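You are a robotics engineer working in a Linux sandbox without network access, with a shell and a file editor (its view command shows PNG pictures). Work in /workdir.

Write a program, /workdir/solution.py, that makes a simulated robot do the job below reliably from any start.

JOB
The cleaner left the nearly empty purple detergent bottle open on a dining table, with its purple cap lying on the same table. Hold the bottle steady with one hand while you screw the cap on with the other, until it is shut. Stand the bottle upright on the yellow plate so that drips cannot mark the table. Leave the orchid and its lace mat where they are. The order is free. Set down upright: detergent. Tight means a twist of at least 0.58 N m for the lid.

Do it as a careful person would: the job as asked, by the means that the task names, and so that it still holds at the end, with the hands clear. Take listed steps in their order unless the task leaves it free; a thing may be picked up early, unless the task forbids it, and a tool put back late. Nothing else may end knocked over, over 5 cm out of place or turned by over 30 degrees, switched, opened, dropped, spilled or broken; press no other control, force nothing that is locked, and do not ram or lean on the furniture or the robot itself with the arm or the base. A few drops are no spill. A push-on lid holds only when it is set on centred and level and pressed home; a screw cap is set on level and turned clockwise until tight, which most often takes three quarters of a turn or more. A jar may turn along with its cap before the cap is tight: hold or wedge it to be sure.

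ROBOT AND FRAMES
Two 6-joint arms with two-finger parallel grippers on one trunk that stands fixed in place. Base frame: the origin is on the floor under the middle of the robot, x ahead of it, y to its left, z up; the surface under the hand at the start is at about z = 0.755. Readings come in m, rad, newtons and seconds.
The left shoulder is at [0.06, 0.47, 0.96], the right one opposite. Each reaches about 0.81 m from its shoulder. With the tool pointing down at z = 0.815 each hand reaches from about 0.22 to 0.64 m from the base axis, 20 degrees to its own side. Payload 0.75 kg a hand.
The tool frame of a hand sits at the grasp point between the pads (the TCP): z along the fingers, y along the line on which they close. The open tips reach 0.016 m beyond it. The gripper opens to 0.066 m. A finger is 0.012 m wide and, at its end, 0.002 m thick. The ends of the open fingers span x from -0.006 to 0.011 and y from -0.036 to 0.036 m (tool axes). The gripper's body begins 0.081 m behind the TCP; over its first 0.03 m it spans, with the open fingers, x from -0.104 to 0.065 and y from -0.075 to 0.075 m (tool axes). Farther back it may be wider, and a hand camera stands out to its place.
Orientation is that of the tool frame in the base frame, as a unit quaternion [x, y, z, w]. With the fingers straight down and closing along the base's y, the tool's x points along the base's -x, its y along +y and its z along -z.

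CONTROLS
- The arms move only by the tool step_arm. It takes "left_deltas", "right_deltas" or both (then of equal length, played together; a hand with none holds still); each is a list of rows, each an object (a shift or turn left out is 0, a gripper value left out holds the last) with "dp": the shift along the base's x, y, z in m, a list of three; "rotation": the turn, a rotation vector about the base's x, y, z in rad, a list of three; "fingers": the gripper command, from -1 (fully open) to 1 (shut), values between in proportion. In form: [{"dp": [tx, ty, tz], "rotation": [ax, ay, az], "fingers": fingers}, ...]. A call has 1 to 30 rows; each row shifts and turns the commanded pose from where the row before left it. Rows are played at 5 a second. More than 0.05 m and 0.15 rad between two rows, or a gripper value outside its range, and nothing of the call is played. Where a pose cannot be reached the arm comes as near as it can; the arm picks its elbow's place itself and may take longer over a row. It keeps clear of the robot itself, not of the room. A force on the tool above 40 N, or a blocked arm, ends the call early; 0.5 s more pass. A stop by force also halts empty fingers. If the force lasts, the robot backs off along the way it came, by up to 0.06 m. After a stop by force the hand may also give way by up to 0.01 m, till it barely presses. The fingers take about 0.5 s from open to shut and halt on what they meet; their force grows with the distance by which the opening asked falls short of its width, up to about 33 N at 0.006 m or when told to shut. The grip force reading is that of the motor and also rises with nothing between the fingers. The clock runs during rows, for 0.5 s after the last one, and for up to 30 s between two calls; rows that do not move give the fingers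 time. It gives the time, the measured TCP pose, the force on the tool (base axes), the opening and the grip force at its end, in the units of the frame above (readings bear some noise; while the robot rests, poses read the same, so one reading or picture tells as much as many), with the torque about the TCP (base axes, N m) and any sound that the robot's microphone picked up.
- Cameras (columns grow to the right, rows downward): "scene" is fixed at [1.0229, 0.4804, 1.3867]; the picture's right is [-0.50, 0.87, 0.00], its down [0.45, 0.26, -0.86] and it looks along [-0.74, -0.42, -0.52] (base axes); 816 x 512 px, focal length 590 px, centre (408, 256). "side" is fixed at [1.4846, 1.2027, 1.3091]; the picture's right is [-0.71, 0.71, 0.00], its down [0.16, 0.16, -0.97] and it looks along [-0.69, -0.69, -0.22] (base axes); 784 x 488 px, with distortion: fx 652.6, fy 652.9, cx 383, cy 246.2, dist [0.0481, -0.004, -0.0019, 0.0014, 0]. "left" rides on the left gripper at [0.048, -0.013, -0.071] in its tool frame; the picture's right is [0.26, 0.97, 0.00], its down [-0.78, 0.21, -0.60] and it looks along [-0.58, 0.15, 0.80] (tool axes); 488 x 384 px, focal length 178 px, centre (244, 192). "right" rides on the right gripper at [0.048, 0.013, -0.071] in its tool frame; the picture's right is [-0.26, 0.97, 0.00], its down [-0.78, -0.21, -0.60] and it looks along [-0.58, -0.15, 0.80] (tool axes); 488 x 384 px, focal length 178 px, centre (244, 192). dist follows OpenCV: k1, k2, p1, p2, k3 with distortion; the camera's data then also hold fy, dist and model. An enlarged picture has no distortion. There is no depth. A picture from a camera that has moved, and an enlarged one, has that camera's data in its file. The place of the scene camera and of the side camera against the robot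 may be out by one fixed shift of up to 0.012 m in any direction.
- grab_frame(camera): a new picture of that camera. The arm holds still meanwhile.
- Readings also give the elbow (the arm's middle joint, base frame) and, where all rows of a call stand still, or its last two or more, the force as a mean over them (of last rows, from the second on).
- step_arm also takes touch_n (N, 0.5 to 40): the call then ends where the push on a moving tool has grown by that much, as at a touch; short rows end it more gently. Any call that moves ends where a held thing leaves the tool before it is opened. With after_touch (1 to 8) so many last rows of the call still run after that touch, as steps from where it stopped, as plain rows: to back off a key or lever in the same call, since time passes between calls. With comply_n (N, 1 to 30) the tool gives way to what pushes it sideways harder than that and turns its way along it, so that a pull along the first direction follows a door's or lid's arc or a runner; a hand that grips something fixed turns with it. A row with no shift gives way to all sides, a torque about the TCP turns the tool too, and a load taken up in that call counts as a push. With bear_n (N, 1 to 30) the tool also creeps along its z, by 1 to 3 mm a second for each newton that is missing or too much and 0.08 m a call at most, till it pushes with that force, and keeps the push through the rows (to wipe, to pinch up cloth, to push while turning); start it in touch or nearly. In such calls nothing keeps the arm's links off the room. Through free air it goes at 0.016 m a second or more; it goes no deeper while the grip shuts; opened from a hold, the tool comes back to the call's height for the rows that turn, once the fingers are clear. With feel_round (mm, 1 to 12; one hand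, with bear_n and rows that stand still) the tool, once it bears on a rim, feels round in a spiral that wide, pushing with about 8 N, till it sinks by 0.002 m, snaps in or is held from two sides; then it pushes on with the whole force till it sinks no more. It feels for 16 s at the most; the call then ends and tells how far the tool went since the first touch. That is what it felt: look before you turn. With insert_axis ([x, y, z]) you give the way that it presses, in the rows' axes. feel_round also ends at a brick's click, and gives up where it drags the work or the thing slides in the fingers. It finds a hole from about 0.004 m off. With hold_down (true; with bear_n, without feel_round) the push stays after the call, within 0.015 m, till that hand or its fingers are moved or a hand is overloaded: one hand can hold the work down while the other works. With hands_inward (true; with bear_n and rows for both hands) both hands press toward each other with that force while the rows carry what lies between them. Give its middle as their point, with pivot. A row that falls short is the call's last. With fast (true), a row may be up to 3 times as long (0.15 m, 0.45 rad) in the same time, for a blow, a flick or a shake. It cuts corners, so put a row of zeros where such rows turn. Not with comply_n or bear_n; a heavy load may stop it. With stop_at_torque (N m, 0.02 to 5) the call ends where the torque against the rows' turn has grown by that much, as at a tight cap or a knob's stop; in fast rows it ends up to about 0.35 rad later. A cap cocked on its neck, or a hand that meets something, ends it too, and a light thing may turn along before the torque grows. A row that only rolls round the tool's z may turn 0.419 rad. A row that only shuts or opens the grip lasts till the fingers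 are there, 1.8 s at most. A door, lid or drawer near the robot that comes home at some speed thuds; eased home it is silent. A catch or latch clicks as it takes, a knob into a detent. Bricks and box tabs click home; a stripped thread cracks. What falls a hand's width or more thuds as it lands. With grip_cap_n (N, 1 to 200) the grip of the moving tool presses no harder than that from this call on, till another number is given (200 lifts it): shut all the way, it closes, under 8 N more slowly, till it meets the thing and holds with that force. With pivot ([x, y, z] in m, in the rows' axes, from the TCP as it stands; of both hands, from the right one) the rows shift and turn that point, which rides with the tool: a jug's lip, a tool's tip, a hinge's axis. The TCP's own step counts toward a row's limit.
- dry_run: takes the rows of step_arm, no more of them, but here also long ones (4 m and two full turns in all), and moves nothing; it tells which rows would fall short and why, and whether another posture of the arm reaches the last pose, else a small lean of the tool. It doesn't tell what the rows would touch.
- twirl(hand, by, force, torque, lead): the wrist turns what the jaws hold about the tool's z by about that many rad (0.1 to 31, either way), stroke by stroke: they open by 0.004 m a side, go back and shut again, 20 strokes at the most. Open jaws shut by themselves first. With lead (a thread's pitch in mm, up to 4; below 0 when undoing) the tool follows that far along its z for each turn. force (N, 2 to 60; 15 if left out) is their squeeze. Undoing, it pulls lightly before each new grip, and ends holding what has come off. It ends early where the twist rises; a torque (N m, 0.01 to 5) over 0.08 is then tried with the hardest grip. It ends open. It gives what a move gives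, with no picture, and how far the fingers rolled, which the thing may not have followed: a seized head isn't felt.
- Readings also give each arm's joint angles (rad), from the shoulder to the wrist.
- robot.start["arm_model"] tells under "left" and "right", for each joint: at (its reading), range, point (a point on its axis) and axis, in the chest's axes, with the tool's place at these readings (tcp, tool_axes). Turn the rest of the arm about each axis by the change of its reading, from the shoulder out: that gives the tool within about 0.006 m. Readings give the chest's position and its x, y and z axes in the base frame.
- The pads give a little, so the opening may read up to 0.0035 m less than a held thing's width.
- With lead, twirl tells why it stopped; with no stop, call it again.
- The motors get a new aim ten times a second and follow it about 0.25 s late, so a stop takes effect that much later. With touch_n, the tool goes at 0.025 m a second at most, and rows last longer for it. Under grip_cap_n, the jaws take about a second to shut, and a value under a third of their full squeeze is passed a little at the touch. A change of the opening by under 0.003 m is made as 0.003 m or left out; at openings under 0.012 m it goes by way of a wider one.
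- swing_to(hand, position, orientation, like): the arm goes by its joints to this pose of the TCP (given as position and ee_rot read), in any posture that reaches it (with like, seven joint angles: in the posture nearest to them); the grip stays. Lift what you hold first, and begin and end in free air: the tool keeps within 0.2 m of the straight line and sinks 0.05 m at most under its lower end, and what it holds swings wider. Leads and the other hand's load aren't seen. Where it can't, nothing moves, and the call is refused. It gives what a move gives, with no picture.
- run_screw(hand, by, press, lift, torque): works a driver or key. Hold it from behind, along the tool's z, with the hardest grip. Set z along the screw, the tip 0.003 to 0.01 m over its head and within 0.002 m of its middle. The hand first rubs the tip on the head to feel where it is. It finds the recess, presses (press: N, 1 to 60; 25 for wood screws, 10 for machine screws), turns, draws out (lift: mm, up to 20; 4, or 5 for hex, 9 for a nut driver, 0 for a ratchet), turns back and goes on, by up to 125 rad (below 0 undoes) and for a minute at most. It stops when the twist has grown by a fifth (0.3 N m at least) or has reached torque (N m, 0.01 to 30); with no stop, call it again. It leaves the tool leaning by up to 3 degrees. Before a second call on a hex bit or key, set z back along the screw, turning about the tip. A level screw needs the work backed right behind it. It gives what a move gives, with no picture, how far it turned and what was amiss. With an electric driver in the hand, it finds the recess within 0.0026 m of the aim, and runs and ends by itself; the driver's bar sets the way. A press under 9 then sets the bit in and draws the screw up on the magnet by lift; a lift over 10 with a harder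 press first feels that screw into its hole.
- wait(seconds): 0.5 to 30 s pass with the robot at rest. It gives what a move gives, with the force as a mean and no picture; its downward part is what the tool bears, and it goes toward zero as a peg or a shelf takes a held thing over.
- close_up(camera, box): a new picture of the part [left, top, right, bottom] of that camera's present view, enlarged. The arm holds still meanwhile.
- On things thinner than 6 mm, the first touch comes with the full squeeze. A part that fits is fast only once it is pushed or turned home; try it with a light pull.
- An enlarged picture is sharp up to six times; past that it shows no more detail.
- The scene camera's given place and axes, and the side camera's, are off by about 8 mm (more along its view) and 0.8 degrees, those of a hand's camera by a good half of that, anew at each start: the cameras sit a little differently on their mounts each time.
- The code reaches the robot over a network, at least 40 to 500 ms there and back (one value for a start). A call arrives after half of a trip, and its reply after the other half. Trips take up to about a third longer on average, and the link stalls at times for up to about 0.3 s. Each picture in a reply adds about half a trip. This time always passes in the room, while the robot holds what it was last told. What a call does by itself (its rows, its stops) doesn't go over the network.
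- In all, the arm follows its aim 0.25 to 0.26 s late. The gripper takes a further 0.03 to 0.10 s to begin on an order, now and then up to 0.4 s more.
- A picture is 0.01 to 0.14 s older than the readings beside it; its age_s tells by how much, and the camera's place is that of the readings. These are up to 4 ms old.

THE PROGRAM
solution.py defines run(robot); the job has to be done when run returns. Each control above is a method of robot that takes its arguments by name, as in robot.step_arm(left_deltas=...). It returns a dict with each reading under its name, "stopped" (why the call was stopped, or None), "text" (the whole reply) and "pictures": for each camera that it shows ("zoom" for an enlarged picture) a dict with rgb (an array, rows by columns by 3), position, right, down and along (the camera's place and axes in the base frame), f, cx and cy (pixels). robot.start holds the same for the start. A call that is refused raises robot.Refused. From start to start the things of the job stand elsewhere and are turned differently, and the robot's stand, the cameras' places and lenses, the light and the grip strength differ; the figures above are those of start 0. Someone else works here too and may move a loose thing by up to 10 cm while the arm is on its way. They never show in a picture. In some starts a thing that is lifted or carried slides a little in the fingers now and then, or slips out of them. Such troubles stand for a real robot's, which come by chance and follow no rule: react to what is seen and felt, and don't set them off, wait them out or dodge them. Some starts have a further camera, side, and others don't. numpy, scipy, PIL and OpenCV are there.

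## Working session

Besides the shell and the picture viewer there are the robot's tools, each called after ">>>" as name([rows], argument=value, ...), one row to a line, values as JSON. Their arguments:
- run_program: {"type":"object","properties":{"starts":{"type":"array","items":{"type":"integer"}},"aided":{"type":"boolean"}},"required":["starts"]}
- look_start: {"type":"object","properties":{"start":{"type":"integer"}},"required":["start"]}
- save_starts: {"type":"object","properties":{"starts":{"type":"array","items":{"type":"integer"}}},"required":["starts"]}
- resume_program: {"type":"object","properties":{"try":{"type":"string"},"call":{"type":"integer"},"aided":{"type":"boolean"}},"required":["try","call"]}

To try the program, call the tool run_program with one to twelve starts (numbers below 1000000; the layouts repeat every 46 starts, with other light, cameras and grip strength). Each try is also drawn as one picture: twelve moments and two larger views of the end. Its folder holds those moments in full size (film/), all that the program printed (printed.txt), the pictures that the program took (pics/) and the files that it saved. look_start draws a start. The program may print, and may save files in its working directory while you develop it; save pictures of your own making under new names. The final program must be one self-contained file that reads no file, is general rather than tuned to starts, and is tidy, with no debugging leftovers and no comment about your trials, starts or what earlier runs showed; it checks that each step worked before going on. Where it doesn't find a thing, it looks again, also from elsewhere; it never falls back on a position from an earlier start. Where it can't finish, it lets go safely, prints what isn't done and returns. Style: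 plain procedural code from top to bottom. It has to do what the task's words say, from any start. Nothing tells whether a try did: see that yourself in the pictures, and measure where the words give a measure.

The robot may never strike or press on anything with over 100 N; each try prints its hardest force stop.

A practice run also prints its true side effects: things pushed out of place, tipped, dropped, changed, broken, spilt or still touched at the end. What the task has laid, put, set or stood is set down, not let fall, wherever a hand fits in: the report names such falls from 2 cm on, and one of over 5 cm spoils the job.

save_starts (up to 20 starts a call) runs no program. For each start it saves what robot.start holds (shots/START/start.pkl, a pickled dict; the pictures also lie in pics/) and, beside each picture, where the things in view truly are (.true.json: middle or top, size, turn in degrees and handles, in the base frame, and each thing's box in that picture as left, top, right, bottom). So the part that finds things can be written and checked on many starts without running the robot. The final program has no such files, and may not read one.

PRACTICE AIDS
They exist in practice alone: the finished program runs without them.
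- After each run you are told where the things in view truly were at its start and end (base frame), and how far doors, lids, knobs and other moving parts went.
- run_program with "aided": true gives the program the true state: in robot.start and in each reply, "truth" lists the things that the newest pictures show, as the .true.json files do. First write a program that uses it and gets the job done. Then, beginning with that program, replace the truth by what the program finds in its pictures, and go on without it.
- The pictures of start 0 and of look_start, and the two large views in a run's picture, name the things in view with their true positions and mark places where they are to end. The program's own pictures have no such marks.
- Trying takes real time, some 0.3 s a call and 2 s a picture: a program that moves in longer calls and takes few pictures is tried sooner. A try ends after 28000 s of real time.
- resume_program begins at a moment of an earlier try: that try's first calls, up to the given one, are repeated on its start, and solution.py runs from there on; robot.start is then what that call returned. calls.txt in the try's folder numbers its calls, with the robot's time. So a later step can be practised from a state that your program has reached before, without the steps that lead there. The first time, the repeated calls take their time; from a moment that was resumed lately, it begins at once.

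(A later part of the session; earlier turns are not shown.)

>>> run_program(starts=[10], aided=true)

```text
start 10: the program ran to its end; ended at 28 s after 25 calls; force stops 0; side effects: none; picture: runs/002_start10/film.png
truly, at the start (base frame, m): laundry detergent middle [0.433, -0.021, 0.869], turned -131.0 degrees; waffle plate middle [0.481, 0.269, 0.762], turned -135.0 degrees; lid middle [0.516, 0.092, 0.775], turned -135.0 degrees
truly, at the end (base frame, m): laundry detergent middle [0.433, -0.021, 0.869], turned -131.0 degrees; waffle plate middle [0.481, 0.269, 0.762], turned -135.0 degrees; lid middle [0.516, 0.092, 0.775], turned -135.0 degrees
 'text': 'left hand would fall short: row 1, 2, 3, 4, 5 (row 1: joint 5 at its end (1 is at the shoulder); short by 0.03 m and 0.0 rad; no clear posture reaches the last pose from here)', 'left hand would fall short': 'row 1, 2, 3, 4, 5 (row 1: joint 5 at its end (1 is at the shoulder); short by 0.03 m and 0.0 rad; no clear posture reaches the last pose from here)', 'truth': [{'name': 'laundry detergent', 'centre': [0.433, -0.021, 0.869], 'size': [0.15, 0.085, 0.228], 'yaw': -131.0, 'tilt': 0, 'foot_top_z': [0.755, 0.983], 'handles': [[0.394, -0.065, 0.874]]}, {'name': 'waffle plate', 'centre': [0.481, 0.269, 0.762], 'size': [0.21, 0.21, 0.016], 'yaw': -135.0, 'tilt': 0, 'foot_top_z': [0.755, 0.77]}, {'name': 'lid', 'centre': [0.516, 0.092, 0.775], 'size': [0.058, 0.058, 0.04], 'yaw': -135.0, 'tilt': 0, 'foot_top_z': [0.755, 0.795]}], 'pictures': {}}
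clock: 24.9
left_position: [0.4544, 0.289, 1.1011]
left_ee_rot: [-0.001, 1.0, 0.0, -0.004]
left_wrist_force: [-17.9, 8.3, -10.5]
left_mean force: [-18.1, 7.78, -12.01]
left_torque: [-0.08, -0.28, 0.02]
left_width: 0.066
left_grip_force: 0.0
left_joint angles: [0.429, 0.295, 0.0, 1.037, 0.005, 1.819, 0.431]
left_elbow: [0.191, 0.41, 1.2301]
right_position: [0.285, -0.0575, 1.0874]
right_ee_rot: [-0.001, 1.0, -0.004, -0.004]
right_wrist_force: [0.5, 0.0, 0.1]
right_mean force: [-0.13, 0.35, 0.25]
right_torque: [-0.06, -0.02, -0.04]
right_width: 0.066
right_grip_force: 0.0
right_joint angles: [1.07, 0.449, 0.0, 0.841, 0.003, 1.862, 1.07]
right_elbow: [0.1479, -0.3089, 1.204]
chest position: [-0.0, -0.0001, 0.9602]
chest axes: [[1.0, 0.0, 0.0], [0.0, 1.0, 0.0], [0.0, 0.0, 1.0]]
clock: 26.9
left_position: [0.4546, 0.2886, 1.1013]
left_ee_rot: [-0.001, 1.0, 0.0, -0.004]
left_wrist_force: [-14.6, 7.3, -8.8]
left_mean force: [-15.3, 7.13, -9.79]
left_torque: [-0.09, -0.04, -0.02]
left_width: 0.0
left_grip_force: 25.3
left_joint angles: [0.429, 0.297, 0.0, 1.035, 0.003, 1.819, 0.431]
left_elbow: [0.191, 0.41, 1.2301]
right_position: [0.285, -0.0574, 1.0874]
right_ee_rot: [-0.001, 1.0, -0.004, -0.004]
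right_wrist_force: [-0.6, 0.8, 0.8]
right_mean force: [0.24, 0.41, 0.34]
right_torque: [-0.11, -0.02, 0.0]
right_width: 0.066
right_grip_force: 0.0
right_joint angles: [1.07, 0.449, 0.0, 0.841, 0.003, 1.862, 1.07]
right_elbow: [0.1479, -0.3089, 1.204]
left joints allow a turn about the tool's z of: [3.491, -2.618]
chest position: [-0.0, -0.0001, 0.9602]
chest axes: [[1.0, 0.0, 0.0], [0.0, 1.0, 0.0], [0.0, 0.0, 1.0]]
taken
```

```bash
cd /workdir; ls -R runs/002_start10; head -c 9000 runs/002_start10/printed.txt; cat runs/002_start10/calls.txt | head -30
```

```text
runs/002_start10:
calls.txt
film
film.png
pics
printed.txt
solution.py

runs/002_start10/film:
00_0s.png
01_0s.png
02_6s.png
03_6s.png
04_11s.png
05_11s.png
06_17s.png
07_17s.png
08_23s.png
09_23s.png
10_28s.png
11_28s.png

runs/002_start10/pics:
000_left.json
000_left.png
000_right.json
000_right.png
000_scene.json
000_scene.png
000_side.json
000_side.png
001_zoom.json
001_zoom.png
002_zoom.json
002_zoom.png
003_zoom.json
003_zoom.png
004_zoom.json
004_zoom.png
005_zoom.json
005_zoom.png
029_left.json
029_left.png
/workdir/runs/002_start10 3.13.15 (main, Aug  5 2026, 12:25:43) [GCC 15.3.0] ['.link', 'solution.py', 'printed.txt', 'pics'] True
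['Refused', '_answer', '_n', 'start']
[{'name': 'laundry detergent', 'centre': [0.433, -0.021, 0.869], 'size': [0.15, 0.085, 0.228], 'yaw': -131.0, 'tilt': 0, 'foot_top_z': [0.755, 0.983], 'handles': [[0.394, -0.065, 0.874]]}, {'name': 'waffle plate', 'centre': [0.481, 0.269, 0.762], 'size': [0.21, 0.21, 0.016], 'yaw': -135.0, 'tilt': 0, 'foot_top_z': [0.755, 0.77]}, {'name': 'lid', 'centre': [0.516, 0.092, 0.775], 'size': [0.058, 0.058, 0.04], 'yaw': -135.0, 'tilt': 0, 'foot_top_z': [0.755, 0.795]}]
2.25 times; it has an f, cx and cy of its own
{'position': array([ 0.9589, -0.1304,  1.5219]), 'right': array([0.3958, 0.9184, 0.    ]), 'down': array([ 0.5809, -0.2503, -0.7745]), 'along': array([-0.7113,  0.3065, -0.6326]), 'f': 1579.5, 'cx': 616.8, 'cy': -62.9, 'age_s': 0.02, 'rgb': (512, 816, 3)}
3.18 times; it has an f, cx and cy of its own
{'position': array([0.969 , 0.6095, 1.2895]), 'right': array([-0.6252,  0.7804,  0.    ]), 'down': array([ 0.3293,  0.2638, -0.9066]), 'along': array([-0.7076, -0.5669, -0.4219]), 'f': 1601.4, 'cx': 667.3, 'cy': 178.1, 'age_s': 0.014, 'rgb': (488, 784, 3)}
clock: 4.9
left_position: [0.4414, 0.2899, 1.0912]
left_ee_rot: [-0.001, 1.0, 0.001, -0.004]
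left_wrist_force: [-18.1, 8.0, -11.9]
left_torque: [-0.04, -0.29, 0.05]
left_width: 0.066
left_grip_force: 0.1
left_joint angles: [0.44, 0.237, 0.0, 1.155, 0.003, 1.759, 0.442]
left_elbow: [0.1761, 0.415, 1.238]
right_position: [0.2847, -0.0576, 1.0875]
right_ee_rot: [-0.001, 1.0, -0.005, -0.004]
right_wrist_force: [0.3, 2.3, 1.9]
right_torque: [-0.27, 0.03, 0.0]
right_width: 0.066
right_grip_force: 0.0
right_joint angles: [1.072, 0.45, 0.0, 0.84, 0.002, 1.864, 1.07]
right_elbow: [0.1481, -0.3081, 1.2039]
left joints allow a turn about the tool's z of: [3.491, -2.618]
chest position: [-0.0, -0.0001, 0.9602]
chest axes: [[1.0, 0.0, 0.0], [0.0, 1.0, 0.0], [0.0, 0.0, 1.0]]
['stopped', 'text', 'clock', 'left_position', 'left_ee_rot', 'left_wrist_force', 'left_torque', 'left_width', 'left_grip_force', 'left_joint angles', 'left_elbow', 'right_position', 'right_ee_rot', 'right_wrist_force', 'right_torque', 'right_width', 'right_grip_force', 'right_joint angles', 'right_elbow', "left joints allow a turn about the tool's z of", 'chest position', 'chest axes', 'truth', 'pictures'] []
6.2 [0.442, 0.2902, 1.0917] [-0.001, 1.0, 0.0, -0.004] [-17.5, 7.2, -11.2]
7.6 [0.4422, 0.2902, 1.0919] [-0.001, 1.0, 0.0, -0.004] [-15.3, 7.6, -9.6]
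9.0 [0.4423, 0.2902, 1.0921] [-0.001, 1.0, 0.0, -0.004] [-12.9, 5.8, -8.4]
10.1 [0.444, 0.2895, 1.0915] [-0.001, 1.0, 0.0, -0.004] [-18.9, 8.8, -12.4]
11.3 [0.4468, 0.2886, 1.0906] [-0.001, 1.0, 0.0, -0.004] [-18.2, 8.0, -11.6]
12.4 [0.4478, 0.2889, 1.0899] [-0.001, 1.0, 0.001, -0.005] [-19.9, 8.7, -12.3]
13.5 [0.4509, 0.2889, 1.0893] [-0.001, 1.0, 0.0, -0.005] [-19.4, 9.4, -12.4]
14.6 [0.4523, 0.2895, 1.0901] [-0.001, 1.0, 0.0, -0.004] [-19.4, 7.7, -12.1]
15.8 [0.4542, 0.2889, 1.0895] [-0.001, 1.0, 0.0, -0.005] [-19.2, 9.1, -12.1]
16.9 [0.4546, 0.2886, 1.0905] [-0.001, 1.0, 0.001, -0.005] [-19.9, 8.8, -12.8]
18.1 [0.4545, 0.2887, 1.0928] [-0.001, 1.0, 0.0, -0.005] [-20.3, 8.6, -12.9]
19.2 [0.4545, 0.2887, 1.0953] [-0.001, 1.0, 0.0, -0.004] [-20.6, 9.5, -12.9]
20.3 [0.4545, 0.2887, 1.0969] [-0.001, 1.0, 0.0, -0.005] [-19.9, 7.6, -13.1]
21.5 [0.4542, 0.2888, 1.0983] [-0.001, 1.0, 0.0, -0.005] [-20.5, 8.8, -13.4]
22.6 [0.454, 0.2891, 1.1007] [-0.001, 1.0, 0.0, -0.005] [-20.3, 8.8, -13.9]
{'stopped': None, 'text': 'left hand would fall short: row 1, 2, 3, 4, 5 (row 1: joint 5 at its end (1 is at the shoulder); short by 0.03 m and 0.0 rad; no clear posture reaches the last pose from here)', 'left hand would fall short': 'row 1, 2, 3, 4, 5 (row 1: joint 5 at its end (1 is at the shoulder); short by 0.03 m and 0.0 rad; no clear posture reaches the last pose from here)', 'truth': [{'name': 'laundry detergent', 'centre': [0.433, -0.021, 0.869], 'size': [0.15, 0.085, 0.228], 'yaw': -131.0, 'tilt': 0, 'foot_top_z': [0.755, 0.983], 'handles': [[0.394, -0.065, 0.874]]}, {'name': 'waffle plate', 'centre': [0.481, 0.269, 0.762], 'size': [0.21, 0.21, 0.016], 'yaw': -135.0, 'tilt': 0, 'foot_top_z': [0.755, 0.77]}, {'name': 'lid', 'centre': [0.516, 0.092, 0.775], 'size': [0.058, 0.058, 0.04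], 'yaw': -135.0, 'tilt': 0, 'foot_top_z': [0.755, 0.795]}], 'pictures': {}}
clock: 24.9
left_position: [0.4544, 0.289, 1.1011]
left_ee_rot: [-0.001, 1.0, 0.0, -0.004]
left_wrist_force: [-17.9, 8.3, -10.5]
left_mean force: [-18.1, 7.78, -12.01]
left_torque: [-0.08, -0.28, 0.02]
left_width: 0.066
left_grip_force: 0.0
left_joint angles: [0.429, 0.295, 0.0, 1.037, 0.005, 1.819, 0.431]
left_elbow: [0.191, 0.41, 1.2301]
right_position: [0.285, -0.0575, 1.0874]
right_ee_rot: [-0.001, 1.0, -0.004, -0.004]
right_wrist_force: [0.5, 0.0, 0.1]
right_mean force: [-0.13, 0.35, 0.25]
right_torque: [-0.06, -0.02, -0.04]
right_width: 0.066
right_grip_force: 0.0
right_joint angles: [1.07, 0.449, 0.0, 0.841, 0.003, 1.862, 1.07]
right_elbow: [0.1479, -0.3089, 1.204]
chest position: [-0.0, -0.0001, 0.9602]
chest axes: [[1.0, 0.0, 0.0], [0.0, 1.0, 0.0], [0.0, 0.0, 1.0]]
clock: 26.9
left_position: [0.4546, 0.2886, 1.1013]
left_ee_rot: [-0.001, 1.0, 0.0, -0.004]
left_wrist_force: [-14.6, 7.3, -8.8]
left_mean force: [-15.3, 7.13, -9.79]
left_torque: [-0.09, -0.04, -0.02]
left_width: 0.0
left_grip_force: 25.3
left_joint angles: [0.429, 0.297, 0.0, 1.035, 0.003, 1.819, 0.431]
left_elbow: [0.191, 0.41, 1.2301]
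right_position: [0.285, -0.0574, 1.0874]
right_ee_rot: [-0.001, 1.0, -0.004, -0.004]
right_wrist_force: [-0.6, 0.8, 0.8]
right_mean force: [0.24, 0.41, 0.34]
right_torque: [-0.11, -0.02, 0.0]
right_width: 0.066
right_grip_force: 0.0
right_joint angles: [1.07, 0.449, 0.0, 0.841, 0.003, 1.862, 1.07]
right_elbow: [0.1479, -0.3089, 1.204]
left joints allow a turn about the tool's z of: [3.491, -2.618]
chest position: [-0.0, -0.0001, 0.9602]
chest axes: [[1.0, 0.0, 0.0], [0.0, 1.0, 0.0], [0.0, 0.0, 1.0]]
taken
1 0.3 s close_up
2 0.9 s close_up
3 1.5 s close_up
4 2.2 s close_up
5 2.8 s close_up
6 4.9 s step_arm
7 6.2 s step_arm
8 7.6 s step_arm
9 9.0 s step_arm
10 10.1 s step_arm
11 11.3 s step_arm
12 12.4 s step_arm
13 13.5 s step_arm
14 14.6 s step_arm
15 15.8 s step_arm
16 16.9 s step_arm
17 18.1 s step_arm
18 19.2 s step_arm
19 20.3 s step_arm
20 21.5 s step_arm
21 22.6 s step_arm
22 23.0 s dry_run
23 24.9 s wait
24 26.9 s step_arm
25 27.3 s grab_frame
```

```bash
cd /workdir; mkdir -p tools; cat > tools/mont.py <<'E'
import sys
from PIL import Image, ImageDraw
# usage: mont.py out cols width files...
out,cols,w=sys.argv[1],int(sys.argv[2]),int(sys.argv[3]); fs=sys.argv[4:]
ims=[Image.open(f).convert('RGB') for f in fs]
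ims=[i.resize((w,int(i.height*w/i.width)),Image.LANCZOS) for i in ims]
h=max(i.height for i in ims); rows=(len(ims)+cols-1)//cols
W=Image.new('RGB',(w*cols,h*rows))
for k,(i,f) in enumerate(zip(ims,fs)):
    ImageDraw.Draw(i).text((3,3),'/'.join(f.split('/')[-3:]),fill=(0,255,0))
    W.paste(i,(k%cols*w,k//cols*h))
W.save(out)
E
python3 tools/mont.py /tmp/m.png 2 816 runs/002_start10/pics/00[1-5]_zoom.png runs/002_start10/pics/029_left.png
```

```text
(no output)
```

View /tmp/m.png

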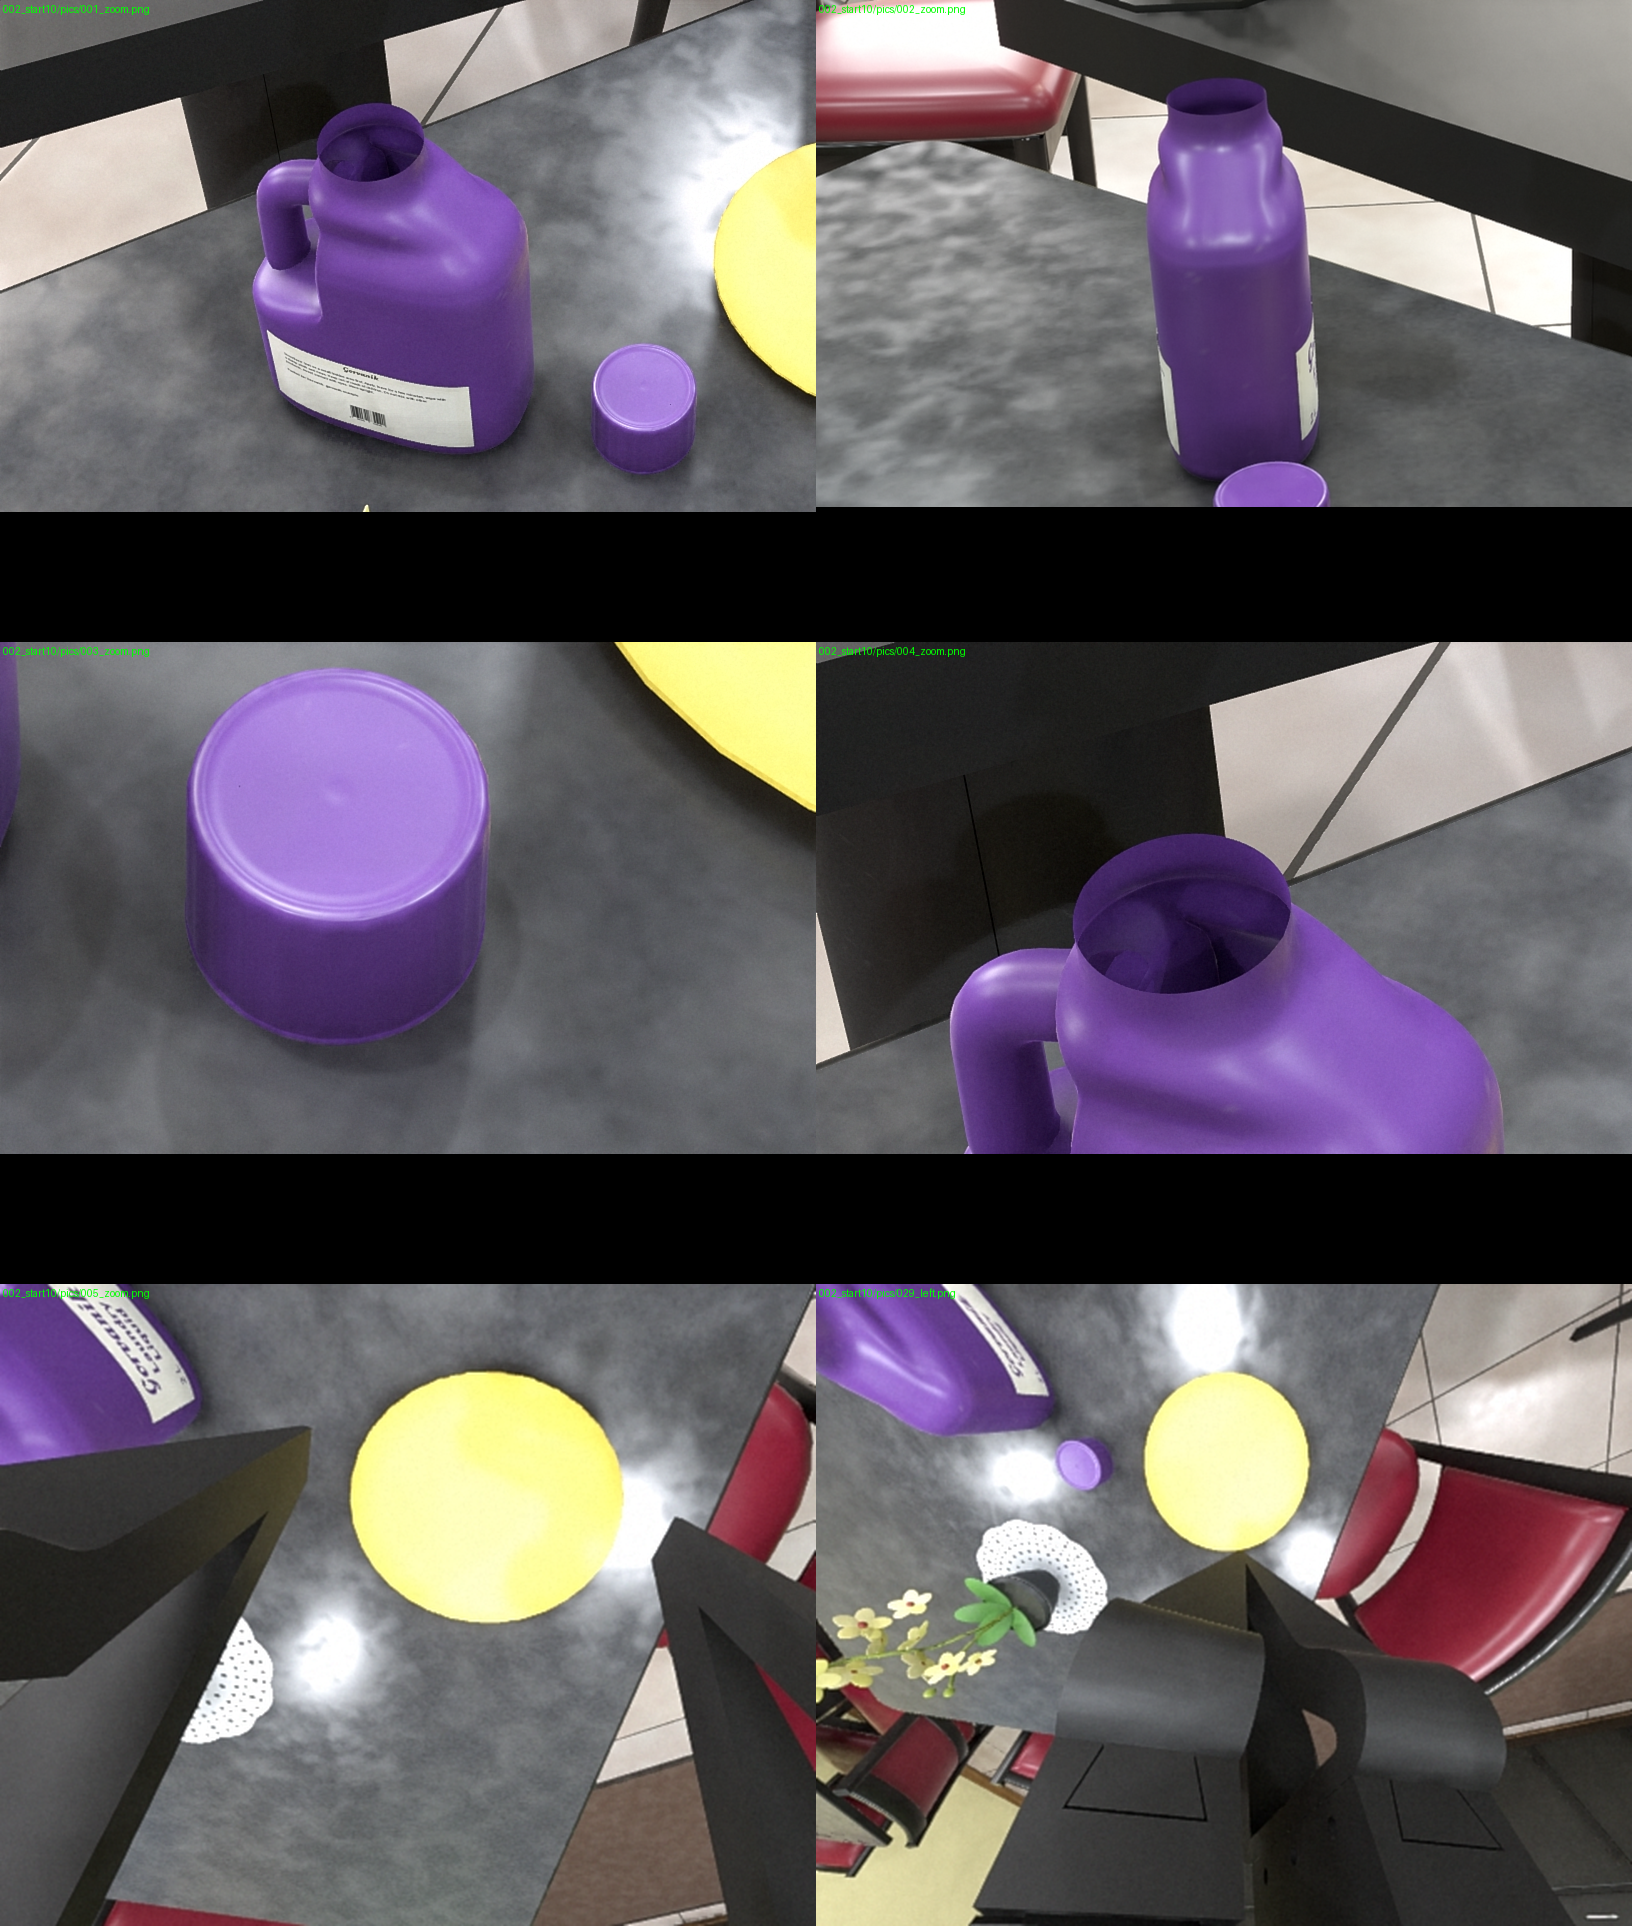

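```bash
cd /workdir; cat > solution.py <<'E'
import numpy as np, pickle
from scipy.spatial.transform import Rotation as Rot
def run(robot):
    s=robot.start; log=[('start',s)]
    def box(p,c,h):
        d=np.array(c)-p['position']; z=d@p['along']; u=p['cx']+p['f']*(d@p['right'])/z; v=p['cy']+p['f']*(d@p['down'])/z
        r=h*p['f']/z
        H,W=p['rgb'].shape[:2]
        return [int(max(0,u-r)),int(max(0,v-r)),int(min(W,u+r)),int(min(H,v+r))]
    T={t['name']:t for t in s['truth']}
    for cam in ('scene','side'):
        if cam not in s['pictures']: continue
        p=s['pictures'][cam]
        for n,h in (('laundry detergent',0.14),('lid',0.05),('waffle plate',0.11)):
            if n in T:
                try: log.append((cam+':'+n,robot.close_up(camera=cam,box=box(p,T[n]['centre'],h))))
                except robot.Refused as e: print(e)
    pickle.dump(log,open('log.pkl','wb'))
E
```

```text
(no output)
```

>>> run_program(starts=[0,1,2,3,4,5,7,8,12,13,14,18], aided=true)

```text
start 0: the program ran to its end; ended at 2 s after 6 calls; force stops 0; side effects: none; picture: runs/003_start0/film.png
truly, at the start (base frame, m): laundry detergent middle [0.461, -0.048, 0.869], turned 32.0 degrees; waffle plate middle [0.481, 0.269, 0.762], turned -135.0 degrees; lid middle [0.516, 0.092, 0.775], turned -135.0 degrees
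truly, at the end (base frame, m): laundry detergent middle [0.461, -0.048, 0.869], turned 32.0 degrees; waffle plate middle [0.481, 0.269, 0.762], turned -135.0 degrees; lid middle [0.516, 0.092, 0.775], turned -135.0 degrees

start 1: the program ran to its end; ended at 1 s after 6 calls; force stops 0; side effects: none; picture: runs/003_start1/film.png
truly, at the start (base frame, m): laundry detergent middle [0.429, 0.056, 0.869], turned -82.0 degrees; waffle plate middle [0.481, 0.339, 0.762], turned -135.0 degrees; lid middle [0.516, 0.163, 0.775], turned -135.0 degrees
truly, at the end (base frame, m): laundry detergent middle [0.429, 0.056, 0.869], turned -82.0 degrees; waffle plate middle [0.481, 0.339, 0.762], turned -135.0 degrees; lid middle [0.516, 0.163, 0.775], turned -135.0 degrees

start 2: the program ran to its end; ended at 1 s after 6 calls; force stops 0; side effects: none; picture: runs/003_start2/film.png
truly, at the start (base frame, m): laundry detergent middle [0.493, -0.039, 0.869], turned 162.0 degrees; waffle plate middle [0.516, 0.304, 0.762], turned -135.0 degrees; lid middle [0.552, 0.127, 0.775], turned -135.0 degrees
truly, at the end (base frame, m): laundry detergent middle [0.493, -0.039, 0.869], turned 162.0 degrees; waffle plate middle [0.516, 0.304, 0.762], turned -135.0 degrees; lid middle [0.552, 0.127, 0.775], turned -135.0 degrees

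start 3: the program ran to its end; ended at 3 s after 6 calls; force stops 0; side effects: none; picture: runs/003_start3/film.png
truly, at the start (base frame, m): laundry detergent middle [0.388, 0.053, 0.869], turned 162.0 degrees; waffle plate middle [0.445, 0.304, 0.762], turned -135.0 degrees; lid middle [0.481, 0.127, 0.775], turned -135.0 degrees
truly, at the end (base frame, m): laundry detergent middle [0.388, 0.053, 0.869], turned 162.0 degrees; waffle plate middle [0.445, 0.304, 0.762], turned -135.0 degrees; lid middle [0.481, 0.127, 0.775], turned -135.0 degrees

start 4: the program ran to its end; ended at 1 s after 6 calls; force stops 0; side effects: none; picture: runs/003_start4/film.png
truly, at the start (base frame, m): laundry detergent middle [0.502, -0.052, 0.869], turned -119.0 degrees; waffle plate middle [0.516, 0.304, 0.762], turned -135.0 degrees; lid middle [0.552, 0.127, 0.775], turned -135.0 degrees
truly, at the end (base frame, m): laundry detergent middle [0.502, -0.052, 0.869], turned -119.0 degrees; waffle plate middle [0.516, 0.304, 0.762], turned -135.0 degrees; lid middle [0.552, 0.127, 0.775], turned -135.0 degrees

start 5: the program ran to its end; ended at 2 s after 6 calls; force stops 0; side effects: none; picture: runs/003_start5/film.png
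truly, at the start (base frame, m): laundry detergent middle [0.48, -0.083, 0.869], turned 61.0 degrees; waffle plate middle [0.552, 0.339, 0.762], turned -135.0 degrees; lid middle [0.587, 0.163, 0.775], turned -135.0 degrees
truly, at the end (base frame, m): laundry detergent middle [0.48, -0.083, 0.869], turned 61.0 degrees; waffle plate middle [0.552, 0.339, 0.762], turned -135.0 degrees; lid middle [0.587, 0.163, 0.775], turned -135.0 degrees

start 7: the program ran to its end; ended at 1 s after 6 calls; force stops 0; side effects: none; picture: runs/003_start7/film.png
truly, at the start (base frame, m): laundry detergent middle [0.46, -0.026, 0.869], turned -5.0 degrees; waffle plate middle [0.552, 0.339, 0.762], turned -135.0 degrees; lid middle [0.587, 0.163, 0.775], turned -135.0 degrees
truly, at the end (base frame, m): laundry detergent middle [0.46, -0.026, 0.869], turned -5.0 degrees; waffle plate middle [0.552, 0.339, 0.762], turned -135.0 degrees; lid middle [0.587, 0.163, 0.775], turned -135.0 degrees

start 8: the program ran to its end; ended at 3 s after 6 calls; force stops 0; side effects: none; picture: runs/003_start8/film.png
truly, at the start (base frame, m): laundry detergent middle [0.414, 0.018, 0.869], turned 69.0 degrees; waffle plate middle [0.481, 0.339, 0.762], turned -135.0 degrees; lid middle [0.516, 0.163, 0.775], turned -135.0 degrees
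truly, at the end (base frame, m): laundry detergent middle [0.414, 0.018, 0.869], turned 69.0 degrees; waffle plate middle [0.481, 0.339, 0.762], turned -135.0 degrees; lid middle [0.516, 0.163, 0.775], turned -135.0 degrees

start 12: the program ran to its end; ended at 1 s after 6 calls; force stops 0; side effects: none; picture: runs/003_start12/film.png
truly, at the start (base frame, m): laundry detergent middle [0.47, 0.008, 0.869], turned -22.0 degrees; waffle plate middle [0.481, 0.339, 0.762], turned -135.0 degrees; lid middle [0.516, 0.163, 0.775], turned -135.0 degrees
truly, at the end (base frame, m): laundry detergent middle [0.47, 0.008, 0.869], turned -22.0 degrees; waffle plate middle [0.481, 0.339, 0.762], turned -135.0 degrees; lid middle [0.516, 0.163, 0.775], turned -135.0 degrees

start 13: the program ran to its end; ended at 4 s after 6 calls; force stops 0; side effects: none; picture: runs/003_start13/film.png
truly, at the start (base frame, m): laundry detergent middle [0.456, -0.025, 0.869], turned 69.0 degrees; waffle plate middle [0.552, 0.339, 0.762], turned -135.0 degrees; lid middle [0.587, 0.163, 0.775], turned -135.0 degrees
truly, at the end (base frame, m): laundry detergent middle [0.456, -0.025, 0.869], turned 69.0 degrees; waffle plate middle [0.552, 0.339, 0.762], turned -135.0 degrees; lid middle [0.587, 0.163, 0.775], turned -135.0 degrees

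start 14: the program ran to its end; ended at 2 s after 6 calls; force stops 0; side effects: none; picture: runs/003_start14/film.png
truly, at the start (base frame, m): laundry detergent middle [0.378, 0.006, 0.869], turned -26.0 degrees; waffle plate middle [0.481, 0.339, 0.762], turned -135.0 degrees; lid middle [0.516, 0.163, 0.775], turned -135.0 degrees
truly, at the end (base frame, m): laundry detergent middle [0.378, 0.006, 0.869], turned -26.0 degrees; waffle plate middle [0.481, 0.339, 0.762], turned -135.0 degrees; lid middle [0.516, 0.163, 0.775], turned -135.0 degrees

start 18: the program ran to its end; ended at 1 s after 6 calls; force stops 0; side effects: none; picture: runs/003_start18/film.png
truly, at the start (base frame, m): laundry detergent middle [0.466, -0.078, 0.869], turned -145.0 degrees; waffle plate middle [0.481, 0.269, 0.762], turned -135.0 degrees; lid middle [0.516, 0.092, 0.775], turned -135.0 degrees
truly, at the end (base frame, m): laundry detergent middle [0.466, -0.078, 0.869], turned -145.0 degrees; waffle plate middle [0.481, 0.269, 0.762], turned -135.0 degrees; lid middle [0.516, 0.092, 0.775], turned -135.0 degrees
```

```bash
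cd /workdir; python3 tools/mont.py /tmp/m.png 4 480 runs/003_start{0,1,3,5,7,8,12,13}/pics/00[14]_zoom.png
```

```text
(no output)
```

View /tmp/m.png

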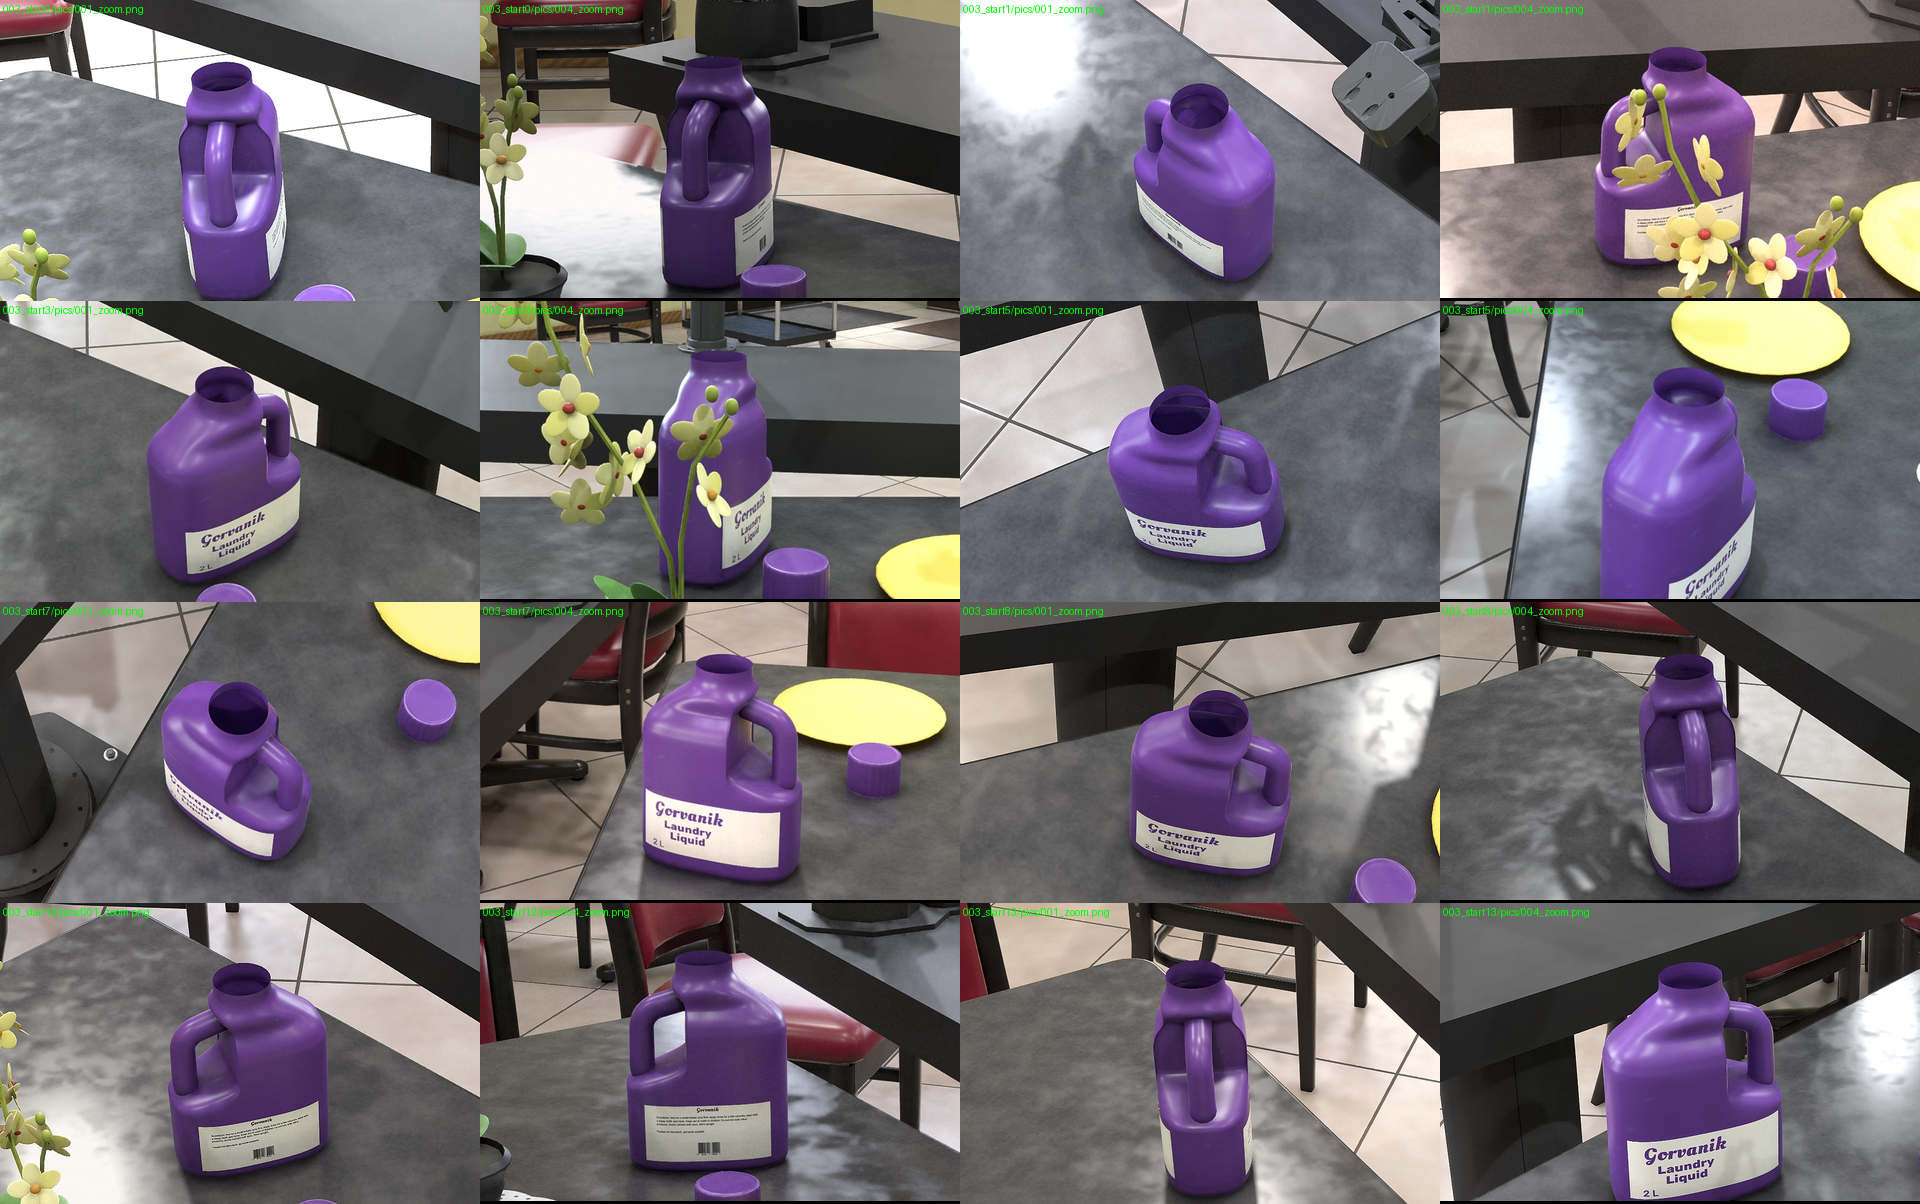

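```bash
cd /workdir; python3 tools/mont.py /tmp/m.png 2 900 runs/003_start12/pics/004_zoom.png runs/003_start7/pics/004_zoom.png runs/003_start12/pics/00[56]_zoom.png; cat runs/003_start12/pics/004_zoom.json
```

```text
{"position": [1.0817, 1.5323, 1.4218], "right": [-0.8919, 0.4523, 0.0], "down": [0.1359, 0.2679, -0.9538], "along": [-0.4314, -0.8507, -0.3004], "f": 3010.2, "cx": 645.5, "cy": 185.1, "age_s": 0.132}
```

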